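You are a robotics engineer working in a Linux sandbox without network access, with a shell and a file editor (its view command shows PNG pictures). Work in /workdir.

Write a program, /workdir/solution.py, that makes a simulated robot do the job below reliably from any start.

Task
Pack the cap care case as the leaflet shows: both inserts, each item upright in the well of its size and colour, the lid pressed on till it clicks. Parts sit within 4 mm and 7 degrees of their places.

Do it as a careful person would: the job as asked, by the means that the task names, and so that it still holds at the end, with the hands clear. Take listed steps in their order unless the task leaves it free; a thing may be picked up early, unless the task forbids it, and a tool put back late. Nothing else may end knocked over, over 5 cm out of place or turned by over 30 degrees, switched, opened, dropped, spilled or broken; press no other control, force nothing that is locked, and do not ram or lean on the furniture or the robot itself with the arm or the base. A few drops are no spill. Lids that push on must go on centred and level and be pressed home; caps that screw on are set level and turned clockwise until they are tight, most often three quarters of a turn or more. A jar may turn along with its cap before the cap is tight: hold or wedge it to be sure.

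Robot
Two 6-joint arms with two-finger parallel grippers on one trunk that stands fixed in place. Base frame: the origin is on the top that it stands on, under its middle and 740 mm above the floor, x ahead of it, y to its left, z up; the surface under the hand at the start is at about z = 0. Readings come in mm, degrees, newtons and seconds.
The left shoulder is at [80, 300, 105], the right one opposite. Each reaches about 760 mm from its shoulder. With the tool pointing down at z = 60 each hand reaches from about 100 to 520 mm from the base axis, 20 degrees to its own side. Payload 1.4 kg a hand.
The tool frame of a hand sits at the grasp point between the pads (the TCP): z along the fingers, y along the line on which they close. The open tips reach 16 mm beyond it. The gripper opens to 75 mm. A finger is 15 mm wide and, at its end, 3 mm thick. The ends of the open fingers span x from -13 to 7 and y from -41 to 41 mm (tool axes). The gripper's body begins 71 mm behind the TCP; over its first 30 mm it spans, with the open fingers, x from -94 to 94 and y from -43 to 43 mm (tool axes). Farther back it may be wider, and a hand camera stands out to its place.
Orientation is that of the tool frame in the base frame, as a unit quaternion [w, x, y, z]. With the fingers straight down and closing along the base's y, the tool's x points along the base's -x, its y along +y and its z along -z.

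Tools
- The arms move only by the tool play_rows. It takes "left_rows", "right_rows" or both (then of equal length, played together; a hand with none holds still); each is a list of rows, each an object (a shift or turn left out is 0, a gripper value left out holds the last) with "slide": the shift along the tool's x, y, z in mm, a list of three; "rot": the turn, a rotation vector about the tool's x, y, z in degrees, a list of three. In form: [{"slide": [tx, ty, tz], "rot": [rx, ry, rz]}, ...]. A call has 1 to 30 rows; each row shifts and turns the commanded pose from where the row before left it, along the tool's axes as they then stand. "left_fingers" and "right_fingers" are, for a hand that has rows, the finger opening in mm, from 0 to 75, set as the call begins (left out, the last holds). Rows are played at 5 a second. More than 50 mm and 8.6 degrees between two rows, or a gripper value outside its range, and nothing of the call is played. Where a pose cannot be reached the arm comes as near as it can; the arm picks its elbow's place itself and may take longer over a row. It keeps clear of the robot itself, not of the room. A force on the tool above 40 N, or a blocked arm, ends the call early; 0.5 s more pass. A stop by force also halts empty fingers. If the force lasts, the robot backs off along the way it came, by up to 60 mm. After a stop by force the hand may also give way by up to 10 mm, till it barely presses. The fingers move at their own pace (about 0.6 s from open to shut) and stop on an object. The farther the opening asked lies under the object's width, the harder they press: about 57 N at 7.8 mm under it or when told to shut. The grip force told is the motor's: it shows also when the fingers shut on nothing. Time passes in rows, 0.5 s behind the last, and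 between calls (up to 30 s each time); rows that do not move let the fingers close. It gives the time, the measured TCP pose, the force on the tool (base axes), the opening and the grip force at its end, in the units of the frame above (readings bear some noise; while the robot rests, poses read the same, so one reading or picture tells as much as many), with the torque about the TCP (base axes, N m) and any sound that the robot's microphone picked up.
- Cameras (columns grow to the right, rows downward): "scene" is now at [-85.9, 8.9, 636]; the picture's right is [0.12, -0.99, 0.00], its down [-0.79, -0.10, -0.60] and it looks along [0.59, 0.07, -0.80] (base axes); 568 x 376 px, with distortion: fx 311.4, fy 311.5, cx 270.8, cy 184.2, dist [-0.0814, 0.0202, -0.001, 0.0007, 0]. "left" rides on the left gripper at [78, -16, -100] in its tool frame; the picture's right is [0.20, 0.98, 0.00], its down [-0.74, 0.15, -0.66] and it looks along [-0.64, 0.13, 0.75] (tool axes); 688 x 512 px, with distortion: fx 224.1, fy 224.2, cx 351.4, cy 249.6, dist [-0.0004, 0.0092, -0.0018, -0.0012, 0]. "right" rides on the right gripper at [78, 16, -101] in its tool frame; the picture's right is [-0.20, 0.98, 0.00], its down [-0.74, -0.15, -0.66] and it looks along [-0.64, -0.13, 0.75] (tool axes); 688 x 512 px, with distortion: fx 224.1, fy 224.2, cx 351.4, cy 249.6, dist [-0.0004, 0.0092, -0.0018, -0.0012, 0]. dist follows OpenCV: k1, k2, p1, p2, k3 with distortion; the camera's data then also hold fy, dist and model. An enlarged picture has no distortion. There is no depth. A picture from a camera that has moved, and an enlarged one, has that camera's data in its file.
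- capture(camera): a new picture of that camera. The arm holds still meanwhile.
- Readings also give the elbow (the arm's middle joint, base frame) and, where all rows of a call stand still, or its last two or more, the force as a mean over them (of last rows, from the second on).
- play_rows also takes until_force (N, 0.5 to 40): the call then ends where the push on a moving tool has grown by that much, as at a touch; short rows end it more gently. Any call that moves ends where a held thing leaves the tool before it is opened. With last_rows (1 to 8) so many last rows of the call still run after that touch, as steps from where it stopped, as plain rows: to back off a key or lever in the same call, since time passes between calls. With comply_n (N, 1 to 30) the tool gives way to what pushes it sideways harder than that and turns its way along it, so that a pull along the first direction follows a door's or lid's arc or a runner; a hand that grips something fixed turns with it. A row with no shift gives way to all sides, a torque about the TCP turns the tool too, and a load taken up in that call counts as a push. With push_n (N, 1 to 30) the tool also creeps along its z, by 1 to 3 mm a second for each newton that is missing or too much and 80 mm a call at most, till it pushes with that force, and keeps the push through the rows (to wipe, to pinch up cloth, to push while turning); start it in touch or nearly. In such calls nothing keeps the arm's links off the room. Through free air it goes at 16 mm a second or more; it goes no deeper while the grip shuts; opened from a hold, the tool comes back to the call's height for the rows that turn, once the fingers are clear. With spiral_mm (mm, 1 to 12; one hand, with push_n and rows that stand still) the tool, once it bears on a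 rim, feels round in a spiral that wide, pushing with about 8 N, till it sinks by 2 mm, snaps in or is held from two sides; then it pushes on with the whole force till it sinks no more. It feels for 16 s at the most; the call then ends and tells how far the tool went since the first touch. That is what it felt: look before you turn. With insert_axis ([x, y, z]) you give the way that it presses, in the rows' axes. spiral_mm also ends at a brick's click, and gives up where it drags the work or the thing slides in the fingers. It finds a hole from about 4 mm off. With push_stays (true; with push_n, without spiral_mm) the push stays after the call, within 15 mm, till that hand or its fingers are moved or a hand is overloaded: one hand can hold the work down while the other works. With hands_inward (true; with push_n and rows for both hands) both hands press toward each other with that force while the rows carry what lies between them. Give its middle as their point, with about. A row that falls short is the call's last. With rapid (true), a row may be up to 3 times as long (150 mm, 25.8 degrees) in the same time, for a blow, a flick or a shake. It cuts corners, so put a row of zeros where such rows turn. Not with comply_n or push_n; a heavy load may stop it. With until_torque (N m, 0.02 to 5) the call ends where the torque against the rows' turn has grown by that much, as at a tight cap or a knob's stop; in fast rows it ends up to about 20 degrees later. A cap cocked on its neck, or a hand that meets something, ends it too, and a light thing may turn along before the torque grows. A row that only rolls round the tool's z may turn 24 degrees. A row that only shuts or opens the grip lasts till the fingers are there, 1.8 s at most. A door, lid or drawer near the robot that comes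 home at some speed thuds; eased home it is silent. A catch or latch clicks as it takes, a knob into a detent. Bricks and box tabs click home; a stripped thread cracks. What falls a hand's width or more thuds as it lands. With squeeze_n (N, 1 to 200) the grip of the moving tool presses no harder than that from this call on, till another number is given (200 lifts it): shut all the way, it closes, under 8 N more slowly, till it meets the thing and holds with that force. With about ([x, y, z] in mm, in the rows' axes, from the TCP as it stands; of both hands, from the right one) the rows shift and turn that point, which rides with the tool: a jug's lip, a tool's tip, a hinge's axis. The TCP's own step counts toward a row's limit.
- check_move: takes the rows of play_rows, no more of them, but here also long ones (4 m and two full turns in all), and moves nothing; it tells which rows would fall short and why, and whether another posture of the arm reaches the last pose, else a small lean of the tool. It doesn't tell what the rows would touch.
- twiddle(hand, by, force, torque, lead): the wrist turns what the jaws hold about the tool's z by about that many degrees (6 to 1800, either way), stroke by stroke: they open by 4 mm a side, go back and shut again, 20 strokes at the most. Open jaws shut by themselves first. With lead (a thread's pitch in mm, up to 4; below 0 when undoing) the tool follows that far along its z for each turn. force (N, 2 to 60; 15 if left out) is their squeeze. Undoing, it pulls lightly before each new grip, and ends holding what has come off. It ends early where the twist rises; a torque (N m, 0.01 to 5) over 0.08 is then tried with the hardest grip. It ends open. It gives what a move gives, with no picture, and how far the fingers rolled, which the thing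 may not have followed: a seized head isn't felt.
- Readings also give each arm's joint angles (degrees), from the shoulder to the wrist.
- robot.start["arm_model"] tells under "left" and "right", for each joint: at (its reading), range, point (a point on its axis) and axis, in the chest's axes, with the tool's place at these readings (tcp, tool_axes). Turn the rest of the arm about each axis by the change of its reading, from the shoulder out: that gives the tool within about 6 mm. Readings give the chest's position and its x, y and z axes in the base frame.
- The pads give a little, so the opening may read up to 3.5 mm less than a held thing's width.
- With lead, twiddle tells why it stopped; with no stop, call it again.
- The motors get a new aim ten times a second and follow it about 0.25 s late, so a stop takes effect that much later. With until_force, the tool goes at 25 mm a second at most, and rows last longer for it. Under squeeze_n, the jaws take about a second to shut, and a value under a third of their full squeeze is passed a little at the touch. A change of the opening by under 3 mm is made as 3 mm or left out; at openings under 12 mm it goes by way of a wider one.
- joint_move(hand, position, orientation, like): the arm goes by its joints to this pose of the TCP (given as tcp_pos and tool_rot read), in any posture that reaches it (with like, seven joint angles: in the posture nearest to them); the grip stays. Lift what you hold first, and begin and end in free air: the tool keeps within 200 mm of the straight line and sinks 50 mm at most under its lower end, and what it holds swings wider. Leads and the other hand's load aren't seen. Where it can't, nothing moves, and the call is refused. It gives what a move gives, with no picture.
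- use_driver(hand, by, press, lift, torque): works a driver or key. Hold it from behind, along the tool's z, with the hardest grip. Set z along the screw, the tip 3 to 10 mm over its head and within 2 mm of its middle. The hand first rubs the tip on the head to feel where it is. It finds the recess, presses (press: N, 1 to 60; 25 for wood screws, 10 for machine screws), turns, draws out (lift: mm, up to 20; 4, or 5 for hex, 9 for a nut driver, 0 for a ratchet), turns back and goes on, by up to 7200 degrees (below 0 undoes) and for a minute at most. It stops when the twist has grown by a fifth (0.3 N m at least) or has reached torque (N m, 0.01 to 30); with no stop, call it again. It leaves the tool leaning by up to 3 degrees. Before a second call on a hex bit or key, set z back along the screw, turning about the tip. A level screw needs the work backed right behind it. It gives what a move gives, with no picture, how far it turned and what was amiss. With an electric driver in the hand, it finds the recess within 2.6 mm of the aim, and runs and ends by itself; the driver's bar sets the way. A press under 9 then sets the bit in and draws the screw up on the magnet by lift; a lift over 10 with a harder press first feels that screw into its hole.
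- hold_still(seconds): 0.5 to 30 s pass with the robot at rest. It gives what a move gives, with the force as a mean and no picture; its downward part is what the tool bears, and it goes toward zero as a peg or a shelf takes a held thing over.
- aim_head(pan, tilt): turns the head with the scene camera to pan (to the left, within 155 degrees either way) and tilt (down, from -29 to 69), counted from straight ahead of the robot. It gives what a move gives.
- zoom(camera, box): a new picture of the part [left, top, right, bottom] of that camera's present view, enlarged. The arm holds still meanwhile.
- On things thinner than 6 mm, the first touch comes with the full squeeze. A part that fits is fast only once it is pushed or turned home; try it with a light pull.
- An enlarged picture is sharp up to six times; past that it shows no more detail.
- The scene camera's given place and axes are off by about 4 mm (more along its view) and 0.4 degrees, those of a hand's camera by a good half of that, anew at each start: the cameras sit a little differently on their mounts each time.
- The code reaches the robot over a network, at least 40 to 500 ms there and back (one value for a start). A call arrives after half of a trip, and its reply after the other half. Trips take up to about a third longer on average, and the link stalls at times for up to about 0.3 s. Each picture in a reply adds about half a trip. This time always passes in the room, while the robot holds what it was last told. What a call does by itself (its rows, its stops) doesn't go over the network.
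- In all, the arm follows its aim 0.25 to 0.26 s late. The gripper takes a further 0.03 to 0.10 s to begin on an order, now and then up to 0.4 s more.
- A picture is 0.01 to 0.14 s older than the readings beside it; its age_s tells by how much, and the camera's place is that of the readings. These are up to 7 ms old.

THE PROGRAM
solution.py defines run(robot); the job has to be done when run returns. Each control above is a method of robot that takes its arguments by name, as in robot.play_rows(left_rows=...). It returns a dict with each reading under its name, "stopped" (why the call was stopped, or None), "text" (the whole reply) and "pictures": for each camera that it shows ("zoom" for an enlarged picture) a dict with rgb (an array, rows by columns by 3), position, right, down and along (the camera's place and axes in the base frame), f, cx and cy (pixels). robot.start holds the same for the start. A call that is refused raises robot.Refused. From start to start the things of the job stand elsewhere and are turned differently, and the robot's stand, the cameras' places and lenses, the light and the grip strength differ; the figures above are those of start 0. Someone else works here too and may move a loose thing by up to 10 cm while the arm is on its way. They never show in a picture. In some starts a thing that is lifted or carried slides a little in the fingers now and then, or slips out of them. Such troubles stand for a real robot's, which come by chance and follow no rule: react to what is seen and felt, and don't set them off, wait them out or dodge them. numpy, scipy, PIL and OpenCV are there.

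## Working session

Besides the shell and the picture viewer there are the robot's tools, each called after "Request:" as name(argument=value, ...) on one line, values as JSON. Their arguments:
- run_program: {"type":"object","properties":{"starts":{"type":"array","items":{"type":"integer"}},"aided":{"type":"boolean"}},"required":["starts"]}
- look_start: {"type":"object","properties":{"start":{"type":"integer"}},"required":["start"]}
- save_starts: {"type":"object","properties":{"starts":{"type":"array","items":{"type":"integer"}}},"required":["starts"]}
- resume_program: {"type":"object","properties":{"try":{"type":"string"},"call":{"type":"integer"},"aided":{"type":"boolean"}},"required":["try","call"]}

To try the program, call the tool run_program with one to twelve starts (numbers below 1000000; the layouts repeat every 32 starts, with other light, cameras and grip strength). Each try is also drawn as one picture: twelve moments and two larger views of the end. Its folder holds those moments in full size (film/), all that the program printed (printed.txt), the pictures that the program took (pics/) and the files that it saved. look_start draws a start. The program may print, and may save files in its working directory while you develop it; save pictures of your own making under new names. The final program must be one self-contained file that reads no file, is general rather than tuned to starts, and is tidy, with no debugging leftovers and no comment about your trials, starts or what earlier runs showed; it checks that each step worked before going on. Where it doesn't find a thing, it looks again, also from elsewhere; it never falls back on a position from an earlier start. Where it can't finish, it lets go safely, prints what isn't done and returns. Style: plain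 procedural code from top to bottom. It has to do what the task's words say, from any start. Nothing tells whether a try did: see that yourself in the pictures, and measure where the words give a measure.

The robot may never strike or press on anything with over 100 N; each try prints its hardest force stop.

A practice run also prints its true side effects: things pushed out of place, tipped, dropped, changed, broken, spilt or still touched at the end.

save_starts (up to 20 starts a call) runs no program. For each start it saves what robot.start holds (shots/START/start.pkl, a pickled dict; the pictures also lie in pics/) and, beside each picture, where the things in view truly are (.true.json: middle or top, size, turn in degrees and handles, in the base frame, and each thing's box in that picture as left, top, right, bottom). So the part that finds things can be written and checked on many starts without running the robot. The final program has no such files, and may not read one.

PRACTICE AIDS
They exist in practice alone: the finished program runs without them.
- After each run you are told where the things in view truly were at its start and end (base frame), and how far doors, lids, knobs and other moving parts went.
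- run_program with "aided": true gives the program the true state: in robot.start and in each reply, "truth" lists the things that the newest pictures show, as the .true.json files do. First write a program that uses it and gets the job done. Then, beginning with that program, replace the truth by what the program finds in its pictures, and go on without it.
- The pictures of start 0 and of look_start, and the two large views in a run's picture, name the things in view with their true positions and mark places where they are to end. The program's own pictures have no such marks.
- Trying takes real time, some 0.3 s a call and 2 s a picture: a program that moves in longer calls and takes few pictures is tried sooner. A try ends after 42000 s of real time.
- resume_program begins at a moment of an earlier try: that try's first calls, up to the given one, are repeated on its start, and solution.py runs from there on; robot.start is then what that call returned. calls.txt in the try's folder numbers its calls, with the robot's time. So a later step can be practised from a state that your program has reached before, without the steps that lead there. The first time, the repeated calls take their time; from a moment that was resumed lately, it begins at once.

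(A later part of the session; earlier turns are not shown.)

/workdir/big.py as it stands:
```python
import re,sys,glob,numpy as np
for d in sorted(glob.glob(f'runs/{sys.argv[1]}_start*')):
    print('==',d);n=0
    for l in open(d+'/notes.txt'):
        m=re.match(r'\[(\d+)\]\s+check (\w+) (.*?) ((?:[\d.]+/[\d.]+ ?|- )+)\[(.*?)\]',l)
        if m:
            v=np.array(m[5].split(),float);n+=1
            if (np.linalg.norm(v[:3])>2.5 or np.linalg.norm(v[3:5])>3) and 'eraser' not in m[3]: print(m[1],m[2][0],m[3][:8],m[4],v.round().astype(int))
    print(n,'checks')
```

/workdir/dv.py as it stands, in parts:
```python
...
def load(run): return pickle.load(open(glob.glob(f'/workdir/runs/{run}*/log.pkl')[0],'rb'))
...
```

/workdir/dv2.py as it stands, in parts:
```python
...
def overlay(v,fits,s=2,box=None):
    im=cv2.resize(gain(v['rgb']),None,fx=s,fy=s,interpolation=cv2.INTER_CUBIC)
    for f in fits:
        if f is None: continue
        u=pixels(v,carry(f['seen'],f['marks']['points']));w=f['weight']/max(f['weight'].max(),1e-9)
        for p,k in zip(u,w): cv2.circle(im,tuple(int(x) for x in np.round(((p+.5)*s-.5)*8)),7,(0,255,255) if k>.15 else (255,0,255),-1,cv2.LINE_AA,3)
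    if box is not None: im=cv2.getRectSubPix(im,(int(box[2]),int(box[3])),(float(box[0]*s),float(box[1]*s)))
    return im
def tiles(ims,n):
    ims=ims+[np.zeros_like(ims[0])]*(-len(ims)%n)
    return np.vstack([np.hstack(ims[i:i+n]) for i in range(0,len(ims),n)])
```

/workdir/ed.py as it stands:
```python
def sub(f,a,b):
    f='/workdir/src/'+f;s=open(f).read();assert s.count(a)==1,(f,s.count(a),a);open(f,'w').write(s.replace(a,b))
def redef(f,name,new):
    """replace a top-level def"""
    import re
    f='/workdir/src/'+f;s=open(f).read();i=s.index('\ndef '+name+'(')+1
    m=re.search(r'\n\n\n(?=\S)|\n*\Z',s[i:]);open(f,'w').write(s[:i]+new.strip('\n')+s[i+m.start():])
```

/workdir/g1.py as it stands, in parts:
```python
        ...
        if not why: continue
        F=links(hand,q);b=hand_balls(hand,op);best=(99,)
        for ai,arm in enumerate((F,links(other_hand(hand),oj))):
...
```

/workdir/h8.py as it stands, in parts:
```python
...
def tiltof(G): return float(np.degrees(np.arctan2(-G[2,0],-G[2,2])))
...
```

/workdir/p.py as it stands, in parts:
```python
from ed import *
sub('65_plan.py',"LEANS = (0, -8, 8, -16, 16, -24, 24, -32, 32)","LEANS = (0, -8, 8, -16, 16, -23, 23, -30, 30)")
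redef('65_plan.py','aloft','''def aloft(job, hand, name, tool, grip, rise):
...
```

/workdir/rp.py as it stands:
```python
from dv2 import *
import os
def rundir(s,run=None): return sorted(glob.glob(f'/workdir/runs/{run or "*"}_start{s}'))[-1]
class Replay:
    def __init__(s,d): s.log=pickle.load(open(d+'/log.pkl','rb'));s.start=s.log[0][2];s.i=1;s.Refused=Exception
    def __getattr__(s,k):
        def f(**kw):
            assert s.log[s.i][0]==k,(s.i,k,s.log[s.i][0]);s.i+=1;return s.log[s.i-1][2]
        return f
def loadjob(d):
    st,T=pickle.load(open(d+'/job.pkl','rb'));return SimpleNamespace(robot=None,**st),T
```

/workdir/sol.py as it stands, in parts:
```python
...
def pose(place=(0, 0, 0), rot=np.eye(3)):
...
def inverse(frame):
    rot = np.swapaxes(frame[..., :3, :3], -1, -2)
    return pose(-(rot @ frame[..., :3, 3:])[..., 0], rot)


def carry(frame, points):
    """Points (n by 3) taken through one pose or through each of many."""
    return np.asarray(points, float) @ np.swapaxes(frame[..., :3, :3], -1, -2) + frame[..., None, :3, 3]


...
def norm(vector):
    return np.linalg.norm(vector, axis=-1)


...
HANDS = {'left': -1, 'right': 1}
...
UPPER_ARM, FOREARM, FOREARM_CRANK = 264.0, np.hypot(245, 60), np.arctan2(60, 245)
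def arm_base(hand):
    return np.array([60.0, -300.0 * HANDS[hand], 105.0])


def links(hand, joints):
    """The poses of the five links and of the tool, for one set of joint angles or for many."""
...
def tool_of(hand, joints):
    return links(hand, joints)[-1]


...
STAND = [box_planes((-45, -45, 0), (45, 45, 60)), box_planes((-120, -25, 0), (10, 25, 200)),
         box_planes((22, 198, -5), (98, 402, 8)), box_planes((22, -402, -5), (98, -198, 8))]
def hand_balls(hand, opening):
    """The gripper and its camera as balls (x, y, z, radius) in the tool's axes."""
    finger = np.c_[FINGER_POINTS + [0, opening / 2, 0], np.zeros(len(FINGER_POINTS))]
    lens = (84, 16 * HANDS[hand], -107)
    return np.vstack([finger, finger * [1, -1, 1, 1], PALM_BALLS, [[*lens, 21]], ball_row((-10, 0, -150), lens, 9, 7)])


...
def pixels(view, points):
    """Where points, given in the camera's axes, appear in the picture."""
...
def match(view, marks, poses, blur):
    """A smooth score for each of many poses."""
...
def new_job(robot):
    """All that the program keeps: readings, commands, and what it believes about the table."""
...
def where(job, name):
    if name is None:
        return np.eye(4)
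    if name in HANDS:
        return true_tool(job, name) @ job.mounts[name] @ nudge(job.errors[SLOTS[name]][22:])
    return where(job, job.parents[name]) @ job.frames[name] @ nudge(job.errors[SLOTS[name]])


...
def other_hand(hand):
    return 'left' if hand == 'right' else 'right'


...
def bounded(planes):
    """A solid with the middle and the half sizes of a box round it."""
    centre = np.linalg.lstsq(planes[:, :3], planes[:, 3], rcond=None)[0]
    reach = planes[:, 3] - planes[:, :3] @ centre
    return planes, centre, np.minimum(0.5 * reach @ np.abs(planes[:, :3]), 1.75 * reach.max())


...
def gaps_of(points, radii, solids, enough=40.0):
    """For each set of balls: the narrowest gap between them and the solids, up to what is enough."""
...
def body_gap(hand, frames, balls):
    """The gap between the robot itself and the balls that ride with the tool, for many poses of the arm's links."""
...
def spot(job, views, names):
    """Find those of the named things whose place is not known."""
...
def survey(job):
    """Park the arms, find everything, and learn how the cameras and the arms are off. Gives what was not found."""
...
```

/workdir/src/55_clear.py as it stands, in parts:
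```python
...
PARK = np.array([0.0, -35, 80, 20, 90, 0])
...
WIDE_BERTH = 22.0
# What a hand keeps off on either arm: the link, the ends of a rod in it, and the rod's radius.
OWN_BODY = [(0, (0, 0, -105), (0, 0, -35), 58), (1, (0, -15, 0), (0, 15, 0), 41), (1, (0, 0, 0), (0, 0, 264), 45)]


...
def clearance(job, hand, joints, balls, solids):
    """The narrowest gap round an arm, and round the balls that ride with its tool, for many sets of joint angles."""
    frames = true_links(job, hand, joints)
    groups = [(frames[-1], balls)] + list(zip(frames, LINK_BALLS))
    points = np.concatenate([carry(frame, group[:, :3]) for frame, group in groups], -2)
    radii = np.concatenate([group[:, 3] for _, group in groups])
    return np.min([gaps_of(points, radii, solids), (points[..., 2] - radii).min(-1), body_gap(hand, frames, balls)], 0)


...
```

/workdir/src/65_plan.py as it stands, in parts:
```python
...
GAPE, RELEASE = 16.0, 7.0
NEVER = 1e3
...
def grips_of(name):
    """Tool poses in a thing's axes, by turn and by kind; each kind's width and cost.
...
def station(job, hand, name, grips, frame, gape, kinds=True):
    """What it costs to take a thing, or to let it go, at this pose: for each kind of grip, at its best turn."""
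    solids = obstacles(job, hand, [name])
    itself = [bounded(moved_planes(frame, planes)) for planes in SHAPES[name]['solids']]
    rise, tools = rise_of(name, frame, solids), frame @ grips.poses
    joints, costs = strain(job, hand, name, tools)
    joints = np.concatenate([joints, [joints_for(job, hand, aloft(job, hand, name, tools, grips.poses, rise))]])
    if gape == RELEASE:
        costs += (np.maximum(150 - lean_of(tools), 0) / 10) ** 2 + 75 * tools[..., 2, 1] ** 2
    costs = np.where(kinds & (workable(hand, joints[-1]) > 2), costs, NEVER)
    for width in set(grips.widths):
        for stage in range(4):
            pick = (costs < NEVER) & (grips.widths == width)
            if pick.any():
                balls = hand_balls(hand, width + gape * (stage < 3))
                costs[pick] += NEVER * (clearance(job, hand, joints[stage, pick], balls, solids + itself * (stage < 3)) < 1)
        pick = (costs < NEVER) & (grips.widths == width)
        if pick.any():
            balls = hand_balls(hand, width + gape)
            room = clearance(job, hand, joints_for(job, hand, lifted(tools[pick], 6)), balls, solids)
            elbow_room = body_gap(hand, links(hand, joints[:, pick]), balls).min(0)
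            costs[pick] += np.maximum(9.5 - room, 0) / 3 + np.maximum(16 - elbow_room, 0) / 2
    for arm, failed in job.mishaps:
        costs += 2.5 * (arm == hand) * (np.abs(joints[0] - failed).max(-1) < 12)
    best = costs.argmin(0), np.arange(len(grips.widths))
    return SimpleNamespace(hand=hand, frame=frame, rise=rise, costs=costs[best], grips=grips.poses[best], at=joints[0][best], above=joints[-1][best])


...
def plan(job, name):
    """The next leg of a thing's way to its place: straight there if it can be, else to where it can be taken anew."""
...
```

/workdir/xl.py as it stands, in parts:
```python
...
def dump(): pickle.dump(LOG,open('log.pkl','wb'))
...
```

```bash
cd /workdir; sed -i 's/b=hand_balls(hand,op);best=(99,)/b=hand_balls(hand,op);best=(999,)/' g1.py; OMP_NUM_THREADS=1 python3 g1.py; grep -n -i -E 'stop' runs/038_start32/calls.txt | head -3; sed -n '283,288p' runs/038_start32/calls.txt
```

```text
Counter({('own', "the arm would meet the robot's body"): 576, ('stand', None): 151, ('other', 'the arm would meet the other arm'): 138, ('other', "the arm would meet the robot's body"): 31, ('stand', "the arm would meet the robot's body"): 29, ('own', None): 13, ('other', None): 7, ('own', 'joint 1 at its end (1 is at the shoulder)'): 1})
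('other', 1, 0, 'tip') 15 [-5.3 -2.8  1.1 21.1 22.1]
('other', 1, 1, 'root') 70 [-7.8 -3.7  0.3  4.2 21.8]
('other', 1, 1, 'tip') 54 [-7.9 -5.7 -1.7  1.1  2.6]
('other', 1, 2, 'cam') 4 [-4.3 -4.  -3.  -1.2 -0.6]
('other', 1, 2, 'root') 23 [-7.8 -3.6  0.3 10.5 24.8]
('own', 0, 0, 'tip') 7 [-7.3 -5.2 -0.9  9.4 19.3]
('own', 0, 1, 'cam') 52 [-4.6 -2.   6.2 12.4 15.5]
('own', 0, 1, 'palm') 4 [-6.7 -6.3 -5.3 -3.5 -2.8]
('own', 0, 1, 'root') 121 [-7.7 -5.2 -0.6 18.4 31.2]
('own', 0, 1, 'tip') 11 [-6.8 -3.1 -0.7  1.3  1.8]
('own', 0, 2, 'cam') 128 [-7.5 -3.8  6.5 14.2 28.2]
('own', 0, 2, 'root') 225 [-5.3 -2.2  2.3 20.2 41.6]
('own', 0, 2, 'tip') 26 [ 0.6  0.6  1.8 15.7 17.8]
283 151.4 s check_move
284 151.7 s check_move
285 151.8 s check_move
286 152.0 s check_move
287 152.1 s check_move
288 152.2 s check_move
```

```bash
cd /workdir; cat > g2.py <<'EOF'
from rp import *
np.set_printoptions(precision=0,suppress=True,linewidth=170)
data=pickle.load(open('guard.pkl','rb'))
out=[]
for hand,kind,op,q,why,oj,js in data:
    if not why or 'joint' in why: continue
    F=links(hand,q);b=hand_balls(hand,op);g=body_gap(hand,F,b)
    if kind=='own' and g>14: out.append((float(g),hand[0],op,q,F[-1][2,3]))
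    if kind=='stand': print('S',hand[0],F[-1][:3,3],round(float(g)),round(float(gaps_of(carry(F[-1],b[:,:3])[None],b[:,3],[bounded(p) for p in STAND],99)[0])),end='; ')
print()
for o in sorted(out,key=lambda o:-o[0])[::4]: print(round(o[0]),*o[1:4],round(o[4]))
EOF
OMP_NUM_THREADS=1 python3 g2.py
```

```text
S l [74.  2. 60.] 114 0; S l [75. 26. 43.] 95 0; S l [121. 114. 100.] 90 2; S l [52. 26. 92.] 157 7; S r [81. -4. 59.] 144 4; S r [81.  2. 43.] 118 5; S r [ 63. -35.  55.] 143 6; S r [144. -17.  55.] 167 8; S r [ 76. -15.  34.] 153 1; S r [ 79. -18.  51.] 107 5; S r [ 76. -24.  43.] 118 1; S r [ 83. -14.  38.] 106 4; S r [95. -2. 33.] 181 4; S r [ 54. -27.  81.] 138 4; S r [ 75. -27.  48.] 157 6; S l [77. 22. 65.] 102 1; S l [91. -4. 46.] 119 2; S l [74. -2. 31.] 152 0; S l [84. 36. 32.] 135 1; S l [ 49.  -3. 112.] 122 8; S l [115.  89.  60.] 85 19; S l [78. 17. 50.] 153 1; S l [153. -14.  83.] 127 4; S l [104.  72.  44.] 111 4; S r [ 73. -20.  42.] 95 3; S r [ 35. -15. 114.] 154 1; S r [ 68. -29.  62.] 83 3; S r [54. -3. 89.] 143 10; S r [ 72. -11.  51.] 107 4; 
42 r 54.0 [-79. -18. 138.  68. 112. 111.] 41
29 r 40.0 [-57. -19. 138.  71. 102. -53.] 68
28 l 54.0 [ 39. -13. 135.  73.  74.  45.] 74
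26 l 28.0 [-52. -16. 140.  69. 106. -49.] 59
26 r 40.0 [-48. -33. 135.  48.  81. -15.] 104
23 r 40.0 [-67. -28. 139.  78. 121. 106.] 72
23 r 40.0 [-49. -35. 136.  75.  74. -77.] 86
22 r 40.0 [-37. -27. 135.  73.  89.  26.] 82
22 l 40.0 [-70. -22. 151.  60.  58.  73.] 55
20 l 54.0 [ 57. -24. 138.  71.  88.  20.] 67
20 r 54.0 [-117.  -28.  145.   61.   80.   99.] 50
19 l 40.0 [ 46. -36. 152.  56.  51. -78.] 35
19 r 40.0 [-103.  -24.  137.   69.   91.  -31.] 70
18 r 54.0 [ 70. -32. 140.  65.  82. -52.] 65
17 r 40.0 [-72.  -8. 130.  73.  88.   9.] 69
16 r 54.0 [-99. -34. 137.  77.  91.  73.] 87
16 r 40.0 [-61.  -8. 129.  67.  90.  -1.] 61
16 r 54.0 [-91. -37. 138.  71.  96.  34.] 82
15 l 40.0 [ 40. -28. 150.  61.  75.  80.] 38
15 r 54.0 [-94. -29. 147.  45.  76. -39.] 33
14 r 54.0 [ -92.  -30.  144.   66.   93. -104.] 52
```

```bash
cd /workdir; cat > g3.py <<'EOF'
from rp import *
from scipy.optimize import least_squares
np.set_printoptions(precision=0,suppress=True,linewidth=170)
data=[d for d in pickle.load(open('guard.pkl','rb')) if d[1]!='stand' and (not d[4] or 'joint' not in d[4])]
# relative frames: [n, body(own0,own1,oth0,oth1), mover(tool,neck,wrist)]
M=np.diag([1,-1,1,1.])
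rel=[];hit=[];ops=[]
for hand,kind,op,q,why,oj,js in data:
    F=links(hand,q);O=links(other_hand(hand),oj)
    r=np.array([[inverse(B)@F[m] for m in (5,4,3)] for B in (F[0],F[1],O[0],O[1])])
    rel.append(M@r@M if hand=='left' else r);hit.append(bool(why));ops.append(op)
rel=np.array(rel);hit=np.array(hit);ops=np.array(ops)
# balls: mover, finger?, x,y,z,r
B0=np.array([[0,1,0,2,10,3],[0,1,-10,4,-15,6],[0,1,-35,8,-45,10],[0,1,-80,12,-65,12],[0,1,0,10,-60,10],[0,2,-85,30,-85,15],[0,2,0,30,-85,15],
 [0,0,84,16,-107,15],[0,0,75,16,-92,10],[0,0,50,10,-130,10],[0,0,-44,0,-130,34],[0,0,-44,0,-166,34],[2,0,0,0,-74,35],[2,0,0,0,-35,35],[2,0,0,0,0,35]],float)
C0=np.array([[0,0,-105,0,0,-35,58],[0,-15,0,0,15,0,41],[0,0,0,0,0,264,45]],float);CL=[0,1,1]
def gaps(B,C):
    pts=[];mv=[];rad=[]
    for m,f,x,y,z,r in B:
        for s in ((1,-1) if f else (1,)):
            pts.append(np.stack([x+0*ops,s*(y+(f==1)*ops/2),z+0*ops,1+0*ops],-1));mv.append(int(m));rad.append(r)
    pts=np.stack(pts,1);L=np.einsum('nbkij,nkj->nbki',rel[:,:,mv,:3],pts);out=[]
    for o in (0,2):
        for c,l in zip(C,CL):
            p=L[:,o+l]-c[:3];d=c[3:6]-c[:3];t=np.clip(p@d/(d@d),0,1)
            out.append(norm(p-t[...,None]*d)-np.array(rad)-c[6])
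    return np.stack(out,1)
def un(p): return np.c_[B0[:,:2],p[:4*len(B0)].reshape(-1,4)],p[4*len(B0):].reshape(-1,7)
p0=np.r_[B0[:,2:].ravel(),C0.ravel()]
def res(p):
    g=gaps(*un(p)).reshape(len(ops),-1).min(1)
    return np.r_[np.where(hit,g,np.minimum(g,0)),0.05*(p-p0)]
if __name__=='__main__':
    r=least_squares(res,p0,loss='soft_l1',f_scale=2,max_nfev=40);B,C=un(r.x)
    G=gaps(B,C);g=G.reshape(len(ops),-1).min(1)
    print(np.percentile(g[hit],[0,2,10,50,90,98,100]));k=G.min(1).argmin(1);idx=[i for i,b in enumerate(B) for _ in range(1+(b[1]>0))]
    print(np.c_[B,np.bincount(np.array(idx)[k[hit]],minlength=len(B))]);print(C,np.bincount(G.min(2).argmin(1)[hit]))
    pickle.dump((B,C),open('gfit.pkl','wb'))
EOF
time OMP_NUM_THREADS=1 python3 g3.py
```

```text
[-15.  -6.  -3.  -0.  11.  21.  39.]
[[   0.    1.   -2.    0.   -1.    3.   85.]
 [   0.    1.   -4.    2.  -46.    5.   77.]
 [   0.    1.  -55.    6.  -40.    2.   46.]
 [   0.    1.  -72.    1.  -76.   17.  100.]
 [   0.    1.   -4.   20.  -78.    1.  180.]
 [   0.    2.  -85.   22.  -85.    5.    0.]
 [   0.    2.  -32.   12.  -95.   28.   64.]
 [   0.    0.   74.   16. -119.   11.  133.]
 [   0.    0.   64.   16. -123.   15.   60.]
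 [   0.    0.   50.   12. -130.    8.    0.]
 [   0.    0.  -44.   -0. -130.   34.    0.]
 [   0.    0.  -44.   -0. -166.   34.    0.]
 [   2.    0.   -0.    0.  -74.   35.    0.]
 [   2.    0.    0.   -0.  -35.   35.    0.]
 [   2.    0.    0.   -0.    0.   35.    0.]]
[[ -14.   -1. -103.    4.   -5.  -28.   67.]
 [   7.  -45.   10.    5.   28.    1.   26.]
 [  26.    1.    6.  -10.  -13.  263.   39.]] [ 18   5 553  41  88  40]
real	0m20.153s
user	0m20.053s
sys	0m0.052s
```

```bash
cd /workdir; cat > g4.py <<'EOF'
from g3 import *
B,C=pickle.load(open('gfit.pkl','rb'));G=gaps(B,C);g=G.reshape(len(ops),-1).min(1)
for i in np.argsort(-g*hit)[:70:3]:
    hand,kind,op,q,why,oj,js=data[i];k=np.argmin(norm(js[:-1]+js[1:]-2*q))+1;T=tool_of(hand,q)
    print(round(g[i]),hand[0],kind,k,q,(T[:3,3]-arm_base(hand)*[1,1,0])*[1,HANDS[hand],1],carry(T,[[-90,0,-70],[84,0,-107]]).ravel()*[1,HANDS[hand],1,1,HANDS[hand],1]+[-60,300,0,-60,300,0],why[-9:])
EOF
OMP_NUM_THREADS=1 python3 g4.py
```

```text
39 r own 15 [-79. -18. 138.  68. 112. 111.] [   6. -162.   41.] [ -47. -154.  142.  125. -179.  105.] ot's body
26 l own 20 [-82. -24. 142.  67. 110. 104.] [   3. -146.   39.] [ -56. -141.  136.  119. -157.  109.] ot's body
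25 r own 13 [-46. -13. 137.  72. 108. -46.] [  14. -132.   68.] [ 125. -128.   95.  -19. -133.  200.] ot's body
24 r own 13 [-57. -19. 138.  71. 102. -53.] [   6. -133.   68.] [ 110. -140.  113.  -48. -130.  193.] ot's body
24 l own 13 [-103.  -31.  137.   72.   93.   62.] [   1. -127.   76.] [ -81. -150.  152.   89. -104.  178.] ot's body
21 r own 15 [ 74. -13. 146.  65. 120. -58.] [138.  63.  57.] [ 55. 140.  63. 144.  57. 192.] ot's body
20 r own 16 [-105.  -31.  137.   70.   94.   42.] [ -13. -121.   77.] [ -82. -166.  155.   66.  -69.  175.] ot's body
19 l other 16 [ 75.  44.  62.  59.  42. -70.] [ 41. 504.  73.] [ 36. 506. 187. 160. 438.  79.] ot's body
19 r own 21 [-101.  -28.  142.   62.   95.   49.] [  -5. -133.   50.] [ -76. -174.  130.   77.  -86.  147.] ot's body
18 r own 18 [-44. -28. 146.  59.  83. -60.] [  85. -107.   34.] [ 161.  -85.  116.   -9. -135.  128.] ot's body
18 r own 17 [-33.   1. 129.  65.  94. -13.] [112. -99.  37.] [ 211. -135.   80.   63.  -81.  163.] ot's body
17 r own 17 [-66. -34. 144.  65.  58. -80.] [ 104. -104.   59.] [ 141.  -93.  166.  -19. -140.  104.] ot's body
17 l own 20 [-106.  -32.  142.   70.   91.   81.] [   7. -130.   60.] [ -82. -119.  131.   91. -141.  166.] ot's body
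16 r own 20 [-29. -31. 149.  60. 104. -99.] [  83. -142.   45.] [ 121.  -44.   91.   63. -193.  170.] ot's body
16 l own 17 [ 33. -23. 140.  73.  77.  55.] [ 44. 117.  71.] [142.  76. 113.  -3. 136. 198.] ot's body
15 l own 21 [ 63. -31. 140.  72.  66. -95.] [ 34. 130.  62.] [-15. 149. 163. 146.  85. 125.] ot's body
15 l own 16 [-93. -35. 141.  73.  93.  89.] [  28. -123.   68.] [ -58. -120.  143.  118. -127.  170.] ot's body
14 l own 18 [ 57. -24. 138.  71.  88.  20.] [38. 95. 67.] [115. 153. 129. -21.  50. 181.] ot's body
14 r other 21 [83. 29. 86. 28. 90. -0.] [ 57. 501.  70.] [ 60. 530. 181.  43. 370. 104.] ot's body
13 r own 21 [-93. -32. 142.  70.  67. -89.] [  18. -133.   59.] [  74. -136.  158. -101. -127.  124.] ot's body
13 r own 18 [-84. -20. 132.  59.  90.  -1.] [  17. -172.   72.] [  27. -249.  155.    4.  -73.  165.] ot's body
13 r own 19 [-113.  -35.  132.   78.   84.  -49.] [-58. -96. 106.] [ -22. -168.  187. -102.   -9.  201.] ot's body
12 l other 25 [81. 48. 56. 58. 89. -4.] [ 82. 497.  45.] [ 87. 559. 140.  72. 383. 118.] other arm
12 r own 24 [ 28. -24. 148.  65.  68.  70.] [ 44. 138.  52.] [124.  62.  80.  19. 161. 184.] ot's body
```

```bash
cd /workdir; python3 - <<'EOF'
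s=open('g3.py').read()
s=s.replace("for B in (F[0],F[1],O[0],O[1])","for B in (F[0],F[1],pose(arm_base(hand)),O[0],O[1],pose(arm_base(other_hand(hand))))")
s=s.replace("[0,0,0,0,0,264,45]],float);CL=[0,1,1]","[0,0,0,0,0,264,45],[0,-70,-75,0,70,-75,50]],float);CL=[0,1,1,2]").replace("for o in (0,2)","for o in (0,3)")
open('g3.py','w').write(s)
EOF
OMP_NUM_THREADS=1 python3 g3.py;  OMP_NUM_THREADS=1 python3 g4.py | head -8
```

```text
[-13.  -7.  -3.  -0.   4.  16.  29.]
[[   0.    1.   -3.   -5.    4.    9.  202.]
 [   0.    1.  -28.    4.  -22.    7.   45.]
 [   0.    1.  -54.    2.  -62.   21.   52.]
 [   0.    1.  -88.   20.  -62.    3.   72.]
 [   0.    1.   -2.   15.  -60.    8.  187.]
 [   0.    2.  -90.   29.  -84.    8.    1.]
 [   0.    2.  -25.   14.  -93.   29.   14.]
 [   0.    0.   80.   18. -113.   14.  171.]
 [   0.    0.   36.   22. -109.    1.    0.]
 [   0.    0.   54.   10. -132.   11.    1.]
 [   0.    0.  -44.   -0. -130.   34.    0.]
 [   0.    0.  -44.   -0. -166.   34.    0.]
 [   2.    0.   -0.   -0.  -74.   35.    0.]
 [   2.    0.    0.   -0.  -35.   35.    0.]
 [   2.    0.   -0.   -0.    0.   35.    0.]]
[[ -14.   -9. -103.   -3.    1.  -46.   66.]
 [  -5.  -17.    5.    7.    3.   -6.   43.]
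 [  15.   -0.   11.  -28.    3.  262.   40.]
 [   0.  -74.  -75.   -3.   73.  -70.   49.]] [  3 245 200 128   5 100  30  34]
29 r own 18 [-54. -35. 147.  53. 108.  49.] [  74. -138.   45.] [  59. -190.  145.  107.  -22.  109.] ot's body
22 r own 16 [-37. -27. 135.  73.  89.  26.] [ 97. -47.  82.] [ 140. -128.  149.   60.   25.  192.] ot's body
19 r own 21 [ -46.  -31.  142.   70.   88. -103.] [  72. -130.   59.] [ 119.  -56.  132.   25. -203.  163.] ot's body
18 r own 17 [-33.   1. 129.  65.  94. -13.] [112. -99.  37.] [ 211. -135.   80.   63.  -81.  163.] ot's body
17 r own 18 [-63. -20. 140.  69.  78.  50.] [107. -62.  59.] [  65. -159.  102.  128.  -14.  185.] ot's body
16 r own 19 [-114.  -33.  134.   75.   87.  -40.] [-63. -92.  96.] [ -39. -173.  173.  -89.   -4.  195.] ot's body
16 r own 19 [-81. -39. 132.  79. 105.  64.] [  14. -113.  109.] [ -42. -150.  202.  106.  -52.  189.] ot's body
14 r own 18 [-21. -34. 139.  74.  87. -76.] [ 95. -74.  75.] [ 145.   -3.  149.   44. -147.  178.] ot's body
```

```bash
cd /workdir; cat > g5.py <<'EOF'
from g3 import *
# mover capsules: mover, finger?, p0, p1, r  (sampled as 5 balls)
H0=np.array([[0,1,0,2,10,-15,4,-25,8],[0,1,-5,10,-55,-80,12,-62,14],[0,1,-30,6,-30,-70,10,-60,8],[0,1,0,5,-10,0,10,-60,8],[0,0,-75,0,-88,0,0,-88,35],
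 [0,0,78,16,-100,88,16,-115,14],[0,0,0,0,-150,70,16,-120,8],[0,0,-44,0,-110,-44,0,-166,40],[2,0,0,0,-74,0,0,0,40]],float)
K=5
def toB(H): return np.array([[h[0],h[1],*(h[2:5]+(h[5:8]-h[2:5])*t),h[8]] for h in H for t in np.linspace(0,1,K)])
def un(p): return np.c_[H0[:,:2],p[:7*len(H0)].reshape(-1,7)],p[7*len(H0):].reshape(-1,7)
def gg(p): H,C=un(p);return gaps(toB(H),C)
if __name__=='__main__':
    seed=int(sys.argv[1]);rnd=np.random.default_rng(seed)
    p0=np.r_[H0[:,2:].ravel(),np.array([[0,0,-60,0,0,-30,45],[0,-15,0,0,15,0,45],[0,0,0,0,0,264,45],[0,-73,-75,0,73,-75,49]]).ravel()]
    def res(p):
        g=gg(p).reshape(len(ops),-1).min(1)
        return np.r_[np.where(hit,g,np.minimum(g,0)),0.08*(p-p0)]
    r=least_squares(res,p0+seed*rnd.normal(size=len(p0))*3,loss='soft_l1',f_scale=2,max_nfev=25);H,C=un(r.x)
    G=gg(r.x);g=G.reshape(len(ops),-1).min(1)
    print(r.cost,np.percentile(g[hit],[0,2,10,50,90,98,100]));k=G.min(1).argmin(1);idx=[i for i,b in enumerate(H) for _ in range(K*(1+(b[1]>0)))]
    print(np.c_[H,np.bincount(np.array(idx)[k[hit]],minlength=len(H))]);print(C,np.bincount(G.min(2).argmin(1)[hit]))
    pickle.dump((toB(H),C),open(f'gfit{seed}.pkl','wb'))
EOF
export OMP_NUM_THREADS=1; python3 g5.py 0 > /tmp/a.txt & python3 g5.py 1 > /tmp/b.txt; wait; cat /tmp/a.txt /tmp/b.txt
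```

```text
2211.68421443062 [-13.  -6.  -3.  -0.   4.  15.  25.]
[[   0.    1.   -3.   -4.   10.  -29.    8.  -32.    8.  174.]
 [   0.    1.   -3.   16.  -64.  -86.   17.  -64.   10.  140.]
 [   0.    1.  -33.    8.  -20.  -69.   23.  -64.    5.   60.]
 [   0.    1.    5.    3.   -3.    3.   24.  -67.    3.  192.]
 [   0.    0.  -75.    0.  -88.  -11.    6.  -92.   30.    4.]
 [   0.    0.   66.   16. -107.   80.   18. -115.   17.  175.]
 [   0.    0.    0.   -0. -150.   70.   16. -120.    8.    0.]
 [   0.    0.  -44.    0. -110.  -44.    0. -166.   40.    0.]
 [   2.    0.   -0.   -0.  -74.   -0.   -0.    0.   40.    0.]]
[[ -0.  -0. -60.   0.   0. -30.  45.]
 [ -7. -16.   4.   6.   1.  -3.  41.]
 [ 15.  -0.  11. -25.   2. 262.  36.]
 [  0. -74. -77.  -4.  75. -76.  47.]] [  0 289 163 124   0 109  20  40]
2232.5321317816724 [-12.  -6.  -3.  -0.   3.  15.  24.]
[[   0.    1.   -3.   -4.    7.  -28.    4.  -29.   10.  189.]
 [   0.    1.    1.   20.  -65.  -88.   20.  -63.    6.  251.]
 [   0.    1.  -39.   14.  -24.  -69.   25.  -70.    0.   37.]
 [   0.    1.    5.   10.  -28.    1.   12.  -61.    3.   80.]
 [   0.    0.  -75.    2.  -83.  -16.    5.  -89.   33.   10.]
 [   0.    0.   66.   16. -106.   80.   18. -115.   17.  178.]
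 [   0.    0.    0.    0. -150.   70.   16. -120.    8.    0.]
 [   0.    0.  -44.   -0. -110.  -44.    0. -166.   40.    0.]
 [   2.    0.   -0.    0.  -74.    0.   -0.   -0.   40.    0.]]
[[  0.  -0. -60.  -0.  -0. -30.  45.]
 [ -6. -18.   4.   8.   2.  -4.  40.]
 [ 16.  -0.  10. -24.   0. 261.  36.]
 [  1. -75. -76.  -5.  77. -74.  46.]] [  0 263 190 123   0 102  27  40]
```

```bash
cd /workdir; cat > g6.py <<'EOF'
from g3 import *
HB={o:hand_balls('right',o) for o in set(ops)};P=np.array([HB[o] for o in ops])
L=np.einsum('nbij,nkj->nbki',rel[:,:,0,:3],np.concatenate([P[...,:3],1+0*P[...,:1]],-1))
def gg(p):
    cam=P[...,0]>20;rad=np.where(cam,np.minimum(P[...,3],p[-1]),np.minimum(P[...,3],p[-2]));out=[]
    caps=[(2,(0,-p[0],p[1]),(0,p[0],p[1]),p[2]),(1,(0,-p[3],0),(0,p[3],0),p[4]),(1,(0,0,0),(0,0,264),p[5])]
    for o in (0,3):
        for l,a,b,r in caps:
            q=L[:,o+l];out.append((norm(q-np.clip(q,a,b))-rad-r).min(1))
    return np.min(out,0)
def res(p): g=gg(p);return np.where(hit,g,np.minimum(g,0))
r=least_squares(res,[74,-76,50,15,42,45,9,9],loss='soft_l1',f_scale=2);print(r.x,np.percentile(gg(r.x)[hit],[0,2,10,25,50,75,90,98,100]))
EOF
OMP_NUM_THREADS=1 python3 g6.py
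```

```text
[ 73. -78.  47.   9.  43.  46.   3.  14.] [-14. -11.  -5.  -2.   0.   2.   5.  15.  27.]
```

```bash
cd /workdir; cat > /tmp/e.py <<'EOF'
import sys;sys.path.insert(0,'/workdir')
from ed import *
sub('55_clear.py',"""# What a hand keeps off on either arm: the link, the ends of a rod in it, and the rod's radius.
OWN_BODY = [(0, (0, 0, -105), (0, 0, -35), 58), (1, (0, -15, 0), (0, 15, 0), 41), (1, (0, 0, 0), (0, 0, 264), 45)]
""","")
redef('55_clear.py','body_gap','''
def body_gap(hand, joints, balls):
    """The gap between the balls that ride with a tool and the rods round each arm's foot and upper arm that the robot keeps it off."""
    frames, other, gaps = links(hand, joints), other_hand(hand), []
    rods = [(pose(arm_base(arm)), (0, -73, -78), (0, 73, -78), 47) for arm in HANDS]
    rods += [(upper, (0, 0, 0), (0, 0, UPPER_ARM), 46) for upper in (frames[1], links(other, PARK)[1])]
    for frame, low, high, radius in rods:
        local = carry(inverse(frame) @ frames[-1], balls[:, :3])
        gaps.append((norm(local - np.clip(local, low, high)) - 0.6 * balls[:, 3]).min(-1) - radius)
    return np.min(gaps, 0)
''')
sub('55_clear.py',"body_gap(hand, frames, balls)], 0)","body_gap(hand, joints, balls)], 0)")
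sub('65_plan.py',"body_gap(hand, links(hand, joints[:, pick]), balls)","body_gap(hand, joints[:, pick], balls)")
EOF
python3 /tmp/e.py; ./build.sh spy.py e19.py; cat > h9.py <<'EOF'
from h8 import *
for s,n in((66,'balm jar'),(71,'sweatband tape'),(89,'lint refill')):
    import re
    L=open(rundir(s,'037')+'/notes.txt').read().split('\n');i=[k for k,l in enumerate(L) if 'PLAN '+n in l][0];c=re.match(r'\[(\d+)',L[i])[1]
    st,T=pickle.load(open(rundir(s,'037')+f'/snap{c}.pkl','rb'));job=SimpleNamespace(robot=None,**st);job.mishaps=[];g=grips_of(n)
    for h in HANDS:
        q=station(job,h,n,g,where(job,n),GAPE)
        print(s,c,h,[(round(tiltof(q.grips[k])),round(float(q.costs[k]),1),q.at[k].round().astype(int).tolist(),round(float(body_gap(h,q.at[k],hand_balls(h,g.widths[k]+GAPE))))) for k in np.argsort(q.costs)[:4] if q.costs[k]<NEVER])
    leg=plan(job,n);print(leg and (leg.hand,leg.cost,leg.parent))
EOF
OMP_NUM_THREADS=1 python3 h9.py
```

```text
66 80 left [(-30, 5.8, [-26, 0, 138, 70, 81, 14], 11), (-22, 5.9, [-24, -9, 140, 68, 83, 17], 12), (-38, 6.1, [-27, 8, 135, 72, 80, 12], 9), (-22, 6.7, [-24, -9, 140, 70, 83, 17], 13)]
66 80 right []
('left', np.float64(8.01435486459479), 'grey insert')
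71 273 left [(-38, 1.7, [113, 57, 48, 66, 129, -100], 16), (-38, 3.0, [113, 57, 49, 65, 129, -100], 13), (-30, 4.8, [111, 58, 43, 70, 121, -101], 12), (50, 8.1, [100, 29, 96, 3, 99, 7], 2)]
71 273 right []
('left', np.float64(5.5069694051930895), 'green insert')
89 310 left []
89 310 right [(-22, 3.8, [-11, -11, 138, 72, 101, -27], 10), (-22, 4.0, [-11, -10, 138, 71, 101, -27], 9), (-38, 5.5, [2, 2, 137, 75, 108, -25], 9), (-30, 5.6, [-9, -3, 135, 74, 103, -23], 8)]
('right', np.float64(5.2941291135709765), 'green insert')
```

```bash
cd /workdir; sed -n '/^\[45\] PLAN/,/NO PLAN/p' runs/037_start74/notes.txt | cut -c1-150; python3 mp.py 42
```

```text
[45] PLAN green insert right  tilt 50 lean 0 w 32 cost 10.4 care case [74.5  0.   6. ] 1s ([546.0, -335.0, 21.0], -83.0, 0) [ 546.1 -334.5    0.1]
[45]   doubt 13.5
[47]   check right green insert 0.90/1.0 [ 0. -0. -0.  0. -0. -0.] cam 2.9
[49]   check right green insert 0.89/0.9 [ 0. -0.  0.  0. -0. -0.] cam 1.1
[50]   glide err [-0.7  1.4 -2.  -0.1 -0.2  0.3]
[51]   check right green insert 0.89/0.9 [-0.  0. -0.  0.  0.  0.] cam 2.0
[52]   glide err [ 1.1  0.2  0.9  0.2 -0.2 -0.1]
[54]   glide err [ 6.1 -0.8  3.7  0.4 -0.1 -0.7]
[55]   check right green insert 0.88/0.9 [-3.2  2.2 -0.5 -0.1  0.2  0.2] cam 0.5
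[55] take 31.4 ([547.0, -333.0, 36.0], -83.0, 1) [ 0.  -0.3  1.7  0.3 -0.3  0.4]
[55]   doubt 4.6
[58]   check right green insert 0.83/0.9 [ 0.   0.1 -0.2  0.   0.1  0.1] cam 0.1
[58]   check right care case 0.76/0.1 [-0.  0.  0.  0.  0. -0.] cam 2.3
[60]   check scene green insert 0.34/0.7 0.95/0.7 [-6.  -1.7 -0.4  0.2  0.4 -0.5] cam 0.0
[60]   check scene care case 0.65/0.8 0.65/0.8 [-0.3 -0.2 -0.   0.   0.  -0. ] cam 0.2
[60] PUT FAILED ([368.0, 212.0, 70.0], 101.0, 2) [365.6 209.2  52.9]
[60] PLAN green insert right held tilt 51 lean -0 w 32 cost 7.4 care case [74.5 -0.   6. ] 1s ([368.0, 212.0, 70.0], 101.0, 2) [365.6 209.2  52.9]
[60]   doubt 0.6
[62]   check right green insert 0.55/0.9 0.84/0.9 [ 5.4  1.   0.5 -0.1 -0.4  0.6] cam 0.2
[62]   CHECK FAILED right care case - - [0. 0. 0. 0. 0. 0.] cam 0.0
[64]   check scene green insert 0.96/0.7 [-5.1 -1.6 -1.1 -0.   0.2 -0.4] cam 0.0
[64]   check scene care case 0.70/0.7 0.70/0.7 [-0.1 -0.   0.   0.  -0.  -0. ] cam 0.0
[65]   glide to 31 [ 0.6  0.7 41.5  0.4  0.9 -0.5] -> [-1.4  0.6 25.8  0.4  0.5 -0.1] [-2.1, -2.9, -2.9]
[66]   check right green insert 0.77/0.9 [ 1.5  0.1  0.4 -0.  -0.1  0.2] cam 1.9
[66]   check right care case 0.66/0.0 0.69/0.0 [ 0.  0.  0. -0. -0.  0.] cam 5.1
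[68]   check scene green insert 0.92/0.7 [ 2.9 -0.9  2.3 -0.1 -0.2  0. ] cam 0.0
[68]   check scene care case 0.71/0.6 0.71/0.6 [-0.1 -0.   0.   0.  -0.   0. ] cam 0.0
[68] PUT FAILED ([361.0, 226.0, 50.0], 103.0, 1) [359.6 224.7  31.4]
[68] NO PLAN green insert ([361.0, 226.0, 50.0], 103.0, 1) [359.6 224.7  31.4]
```

View /workdir/pics/m.png

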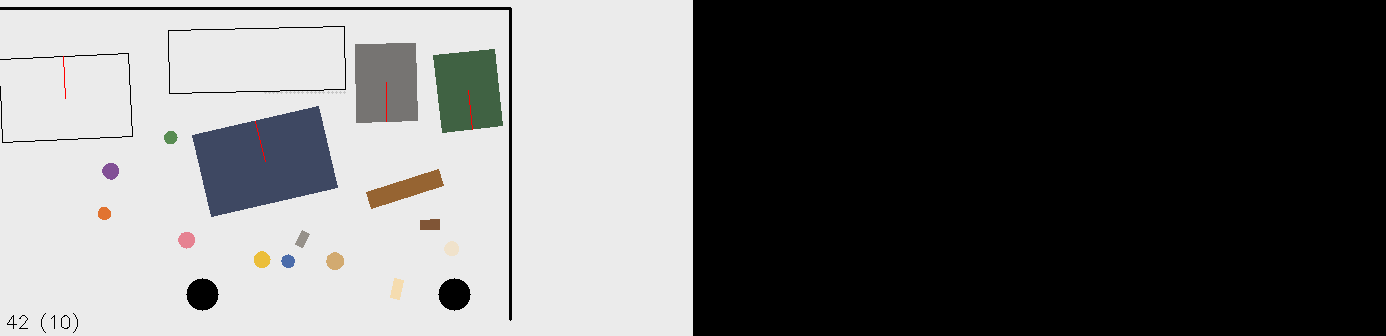

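```bash
cd /workdir; grep -h -E 'check (left|right) care case' runs/03[57]*/notes.txt | sed -E 's/.*care case ([0-9.]+)\/([0-9.]+).*cam (.*)/\2 \1 \3/' | sort | awk '{n[$1]++; s[$1]=s[$1]" "$3} END{for(k in n) print k,n[k],s[k]}' | sort | cut -c1-250; echo; grep -h -E 'check (left|right) (grey|green) insert' runs/03[57]*/notes.txt | sed -E 's/.*insert ([0-9.]+)\/([0-9.]+).*cam (.*)/\2/' | sort | uniq -c | tr '\n' ' '; echo; python3 big.py 037 | tail -40 | cut -c1-150
```

```text
0.0 12  3.0 1.7 0.5 5.1 0.5 0.9 1.1 0.4 1.1 0.2 0.4 1.0
0.1 36  2.1 2.3 0.2 4.6 0.2 1.4 2.2 0.1 0.6 6.5 0.1 0.3 0.7 0.1 0.6 0.4 0.5 0.7 3.2 3.2 0.3 0.7 1.4 0.8 0.9 1.3 1.8 0.3 0.5 0.9 1.4 0.8 1.3 0.3 0.5 1.2
0.2 57  0.6 1.1 1.4 0.2 0.4 0.6 0.7 0.8 0.2 1.1 1.7 0.5 0.6 0.6 0.8 0.4 0.9 0.2 0.3 0.3 0.6 1.7 0.3 0.6 1.5 1.6 0.3 0.3 1.1 1.1 0.2 0.7 1.6 1.9 0.6 1.0 0.2 0.6 2.0 0.9 0.9 1.3 2.9 0.3 4.0 0.4 1.4 0.8 3.4 0.3 0.5 1.4 0.6 0.9 1.5 0.6 0.7
0.3 26  0.5 1.2 0.2 0.4 1.7 0.4 2.1 1.3 0.3 0.5 1.0 0.9 0.9 0.9 0.9 5.4 0.9 1.7 0.5 0.3 0.6 1.2 0.3 0.5 3.8 0.5
0.4 2  0.6 0.6

     10 0.1     120 0.2     232 0.3     131 0.4      40 0.5       7 0.6      21 0.7     159 0.8      79 0.9       1 1.0 
62 r green in 0.55/0.9 0.84/0.9  [5 1 0 0 0 1]
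64 s green in 0.96/0.7  [-5 -2 -1  0  0  0]
68 s green in 0.92/0.7  [ 3 -1  2  0  0  0]
15 checks
== runs/037_start75
93 r green in 0.23/0.9 0.60/0.8 0.47/0.9  [-3  0  5  3  7  0]
95 r green in 0.58/0.8 0.88/0.8  [ 0 -1  4 -3  0  0]
110 r green in 0.86/0.9  [ 1 -4  0  0  0  0]
314 r sweatban 0.82/0.9  [ 3  1 -1  0  0  0]
215 checks
== runs/037_start76
45 r green in 0.23/0.9 0.85/0.9  [  7  -2   1  -1 -13  -1]
50 s green in 0.90/0.6  [ 0 -2 -3 -1  0  0]
63 r green in 0.89/0.8  [-1  3  0  0  0  0]
102 r grey ins 0.22/0.8 0.86/0.8  [  6   1   7   0 -14   0]
465 l case lid 0.35/0.5 0.54/0.5 0.79/0.6  [ -1 -15   0 -14   0   0]
235 checks
== runs/037_start77
50 s green in 0.57/0.6 0.90/0.6  [-1  2  5  1  7  0]
67 r green in 0.88/0.9  [-1 -4  0  0  0  0]
81 r green in 0.75/0.8 0.89/0.8  [ 0  0 -5  0  0  0]
276 r felt bru 0.85/0.6  [-1  2  1  0  0  0]
431 l case lid 0.41/0.5 0.73/0.6 0.72/0.6  [  2 -14  -1  -8   0  -1]
456 r case lid 0.30/0.5 0.85/0.6  [  0   0 -10   0  -1   0]
217 checks
== runs/037_start89
93 r green in 0.35/0.9 0.55/0.9 0.86/0.9  [ 2  0  8 -1 -7  0]
312 r lint ref 0.91/1.0  [-3  2  0  0  0  0]
224 checks
== runs/037_start94
54 r green in 0.89/0.8  [-3  3  0  0  0  0]
63 r green in 0.32/0.9 0.84/0.9  [-2  3  6  0 -6  0]
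68 s green in 0.92/0.5  [ 4 -4 -2  0  0  0]
81 r green in 0.86/0.9  [0 5 0 0 0 0]
93 l green in 0.87/0.8  [-3  0  0  0  0  0]
254 l rinse bo 0.41/0.8 0.89/0.9  [ 0  0 -3  0  0  0]
345 l sweatban 0.89/0.9  [ 0 -3  0  0  0  0]
511 l case lid 0.47/0.6 0.82/0.6  [ 0 -7  0 -6  0  0]
516 l case lid 0.47/0.6 0.84/0.6  [-1 -3 -4 -2  0  0]
233 checks
```

```bash
cd /workdir; ls runs/037_start94/pics | head -8; cat runs/037_start94/pics/008_zoom.json 2>/dev/null | head -c 600; cat dv2.py | head -40; cat wk.py; du -sh runs; df -h . | tail -1
```

```text
000_left.json
000_left.png
000_right.json
000_right.png
000_scene.json
000_scene.png
006_zoom.json
006_zoom.png
from dv import load,gain,save,grid
import sol,pickle,glob,sys,time
from sol import *
np.set_printoptions(precision=2,suppress=True,linewidth=170)
def rawview(c,gains=None):
    v={k:c[k] for k in ('f','fy','cx','cy','dist') if k in c}
    v['rgb']=c['rgb'];v['pose']=pose(c['position'],np.array([c['right'],c['down'],c['along']]).T)
    if gains is None: gains=wood_gain(c['rgb'])
    v['image']=(c['rgb']*gains).astype(np.float32);v['smooth']=cv2.GaussianBlur(v['image'],(0,0),.7);v['tones']={}
    v['free']=np.zeros(c['rgb'].shape[:2],np.float32);v['free'][3:-3,3:-3]=1
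    return v
def wood_gain(rgb):
    t=np.log(cv2.resize(rgb,None,fx=.25,fy=.25,interpolation=cv2.INTER_AREA).reshape(-1,3)+5.)
    warm=t[:,0]-t[:,2];k=(warm>.3)&(warm<1.1)&(np.abs(t[:,0]-t[:,1]-.38*warm)<.15)
    return np.array(COLOURS['wood'])/(np.exp(np.median(t[k],0))-5)
def tpose(t): return standing(t['centre'][0],t['centre'][1],t['yaw'],t['foot_top_z'][0])
def overlay(v,fits,s=2,box=None):
    im=cv2.resize(gain(v['rgb']),None,fx=s,fy=s,interpolation=cv2.INTER_CUBIC)
    for f in fits:
        if f is None: continue
        u=pixels(v,carry(f['seen'],f['marks']['points']));w=f['weight']/max(f['weight'].max(),1e-9)
        for p,k in zip(u,w): cv2.circle(im,tuple(int(x) for x in np.round(((p+.5)*s-.5)*8)),7,(0,255,255) if k>.15 else (255,0,255),-1,cv2.LINE_AA,3)
    if box is not None: im=cv2.getRectSubPix(im,(int(box[2]),int(box[3])),(float(box[0]*s),float(box[1]*s)))
    return im
def tiles(ims,n):
    ims=ims+[np.zeros_like(ims[0])]*(-len(ims)%n)
    return np.vstack([np.hstack(ims[i:i+n]) for i in range(0,len(ims),n)])
from rp import *
ims=[]
for f in sys.argv[1:]:
    st,v,n,a,t=pickle.load(open(glob.glob(f'runs/{f}*.pkl')[0],'rb'));job=SimpleNamespace(**st)
    v['tones']={};v['smooth']=cv2.GaussianBlur(v['image'],(0,0),.7)
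    fit=measure(job,v,n,a[0]);im=overlay(v,[fit],1);ims.append(cv2.resize(im,(688,512)))
    print(f,n,fit and {k:round(float(fit[k]),2) for k in('support','colour','share')},t and (t['centre'],t['yaw'],t['tilt']))
cv2.imwrite('pics/m.png',tiles(ims,2)[...,::-1])
4.8G	runs
/dev/vda        252G  6.8G   75G   9% /
```

```bash
cd /workdir; cat runs/037_start94/pics/006_zoom.json | tr -d ' \n' | cut -c1-500; echo; sed -n 4,8p runs/037_start94/calls.txt; cat >> rp.py <<'EOF'

import json
class Replay2(Replay):
    """replays a logged run, with the pictures from its pics folder"""
    def __init__(s,d):
        Replay.__init__(s,d);s.files=[f for f in sorted(glob.glob(d+'/pics/*.png')) if not os.path.basename(f).startswith('000')];s.k=0;s.n=0
    def __getattr__(s,k):
        def f(**kw):
            if s.i>=len(s.log) or s.log[s.i][0]!=k: raise StopIteration((s.i,k))
            r=dict(s.log[s.i][2]);s.i+=1;s.n+=1
            if k in('zoom','capture'):
                r['pictures']={'zoom' if k=='zoom' else kw['camera']:picfile(s.files[s.k])};s.k+=1
            return r
        return f
def picfile(f):
    j=json.load(open(f[:-4]+'.json'));j['rgb']=cv2.imread(f)[...,::-1].copy();return j
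EOF
cat > s1.py <<'EOF'
from rp import *
G=spot.__globals__;_find=find
def ff(job,views,name,*a):
    r=_find(job,views,name,*a)
    if name in sys.argv[2:]: print(name,len(views),[(round(float(x[0]),2),x[1][:2,3].round().tolist(),round(float(x[4]['support']),2),round(x[4]['colour'],2),round(x[4]['share'],2)) for x in r[:5]]);G['LAST']=r
    return r
G['find']=ff
job=new_job(Replay2(sys.argv[1]))
try: survey(job)
except StopIteration as e: print('diverged',e)
r=G['LAST'];cv2.imwrite('pics/m.png',tiles([overlay(x[2],[x[4]],2,[*pixels(x[2],x[4]['seen'][:3,3]),340,300]) for x in r[:4]],4)[...,::-1])
EOF
OMP_NUM_THREADS=1 python3 s1.py runs/037_start94 'stain soap'
```

```text
{"position":[-131.8,63.6,629.9],"right":[0.914,-0.4057,0.0],"down":[-0.3439,-0.7747,-0.5305],"along":[0.2153,0.4849,-0.8477],"f":597.8,"cx":284.4,"cy":325.0,"age_s":0.022}

4 13.7 s zoom
5 13.9 s zoom
6 15.5 s aim_head
7 15.6 s zoom
8 15.7 s zoom
stain soap 8 [(0.52, [456.0, -297.0], 0.58, 0.8, 1.0), (0.52, [456.0, -297.0], 0.58, 0.8, 1.0), (0.42, [563.0, -62.0], 0.45, 0.84, 0.88), (0.39, [556.0, -61.0], 0.44, 0.8, 0.94), (0.31, [13.0, -378.0], 0.37, 0.83, 0.53)]
stain soap 6 [(0.59, [566.0, -63.0], 0.65, 0.84, 0.63), (0.43, [566.0, -28.0], 0.47, 0.85, 0.72), (0.42, [567.0, -62.0], 0.45, 0.87, 0.87), (0.41, [562.0, -28.0], 0.45, 0.84, 0.9), (0.41, [566.0, -27.0], 0.46, 0.82, 0.61)]
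```

View /workdir/pics/m.png

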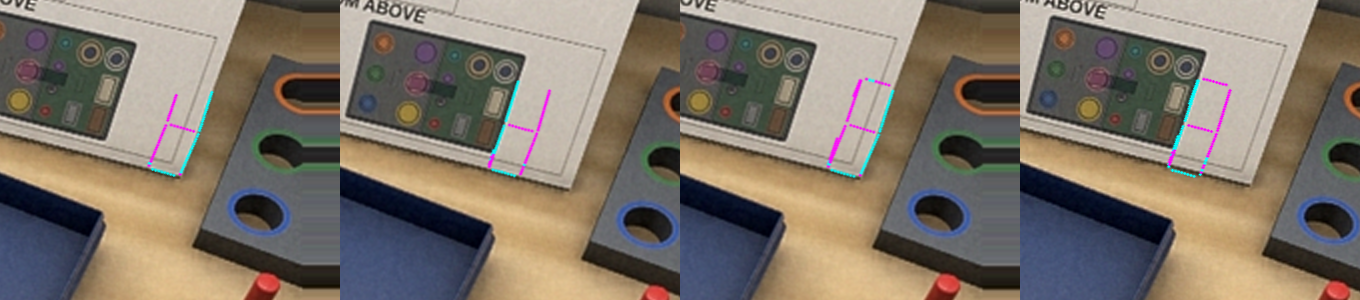

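```bash
cd /workdir; sed -i "s/G\['LAST'\]=r/G.setdefault('LAST',r)/" s1.py; OMP_NUM_THREADS=1 python3 s1.py runs/037_start94 'stain soap' >/dev/null; python3 - <<'EOF'
import cv2
im=cv2.imread('/workdir/pics/m.png');a=im[100:200,120:220];cv2.imwrite('/workdir/pics/m.png',cv2.hconcat([im[:,:340],cv2.resize(a,(300,300),interpolation=cv2.INTER_CUBIC)]))
EOF
```

```text
(no output)
```

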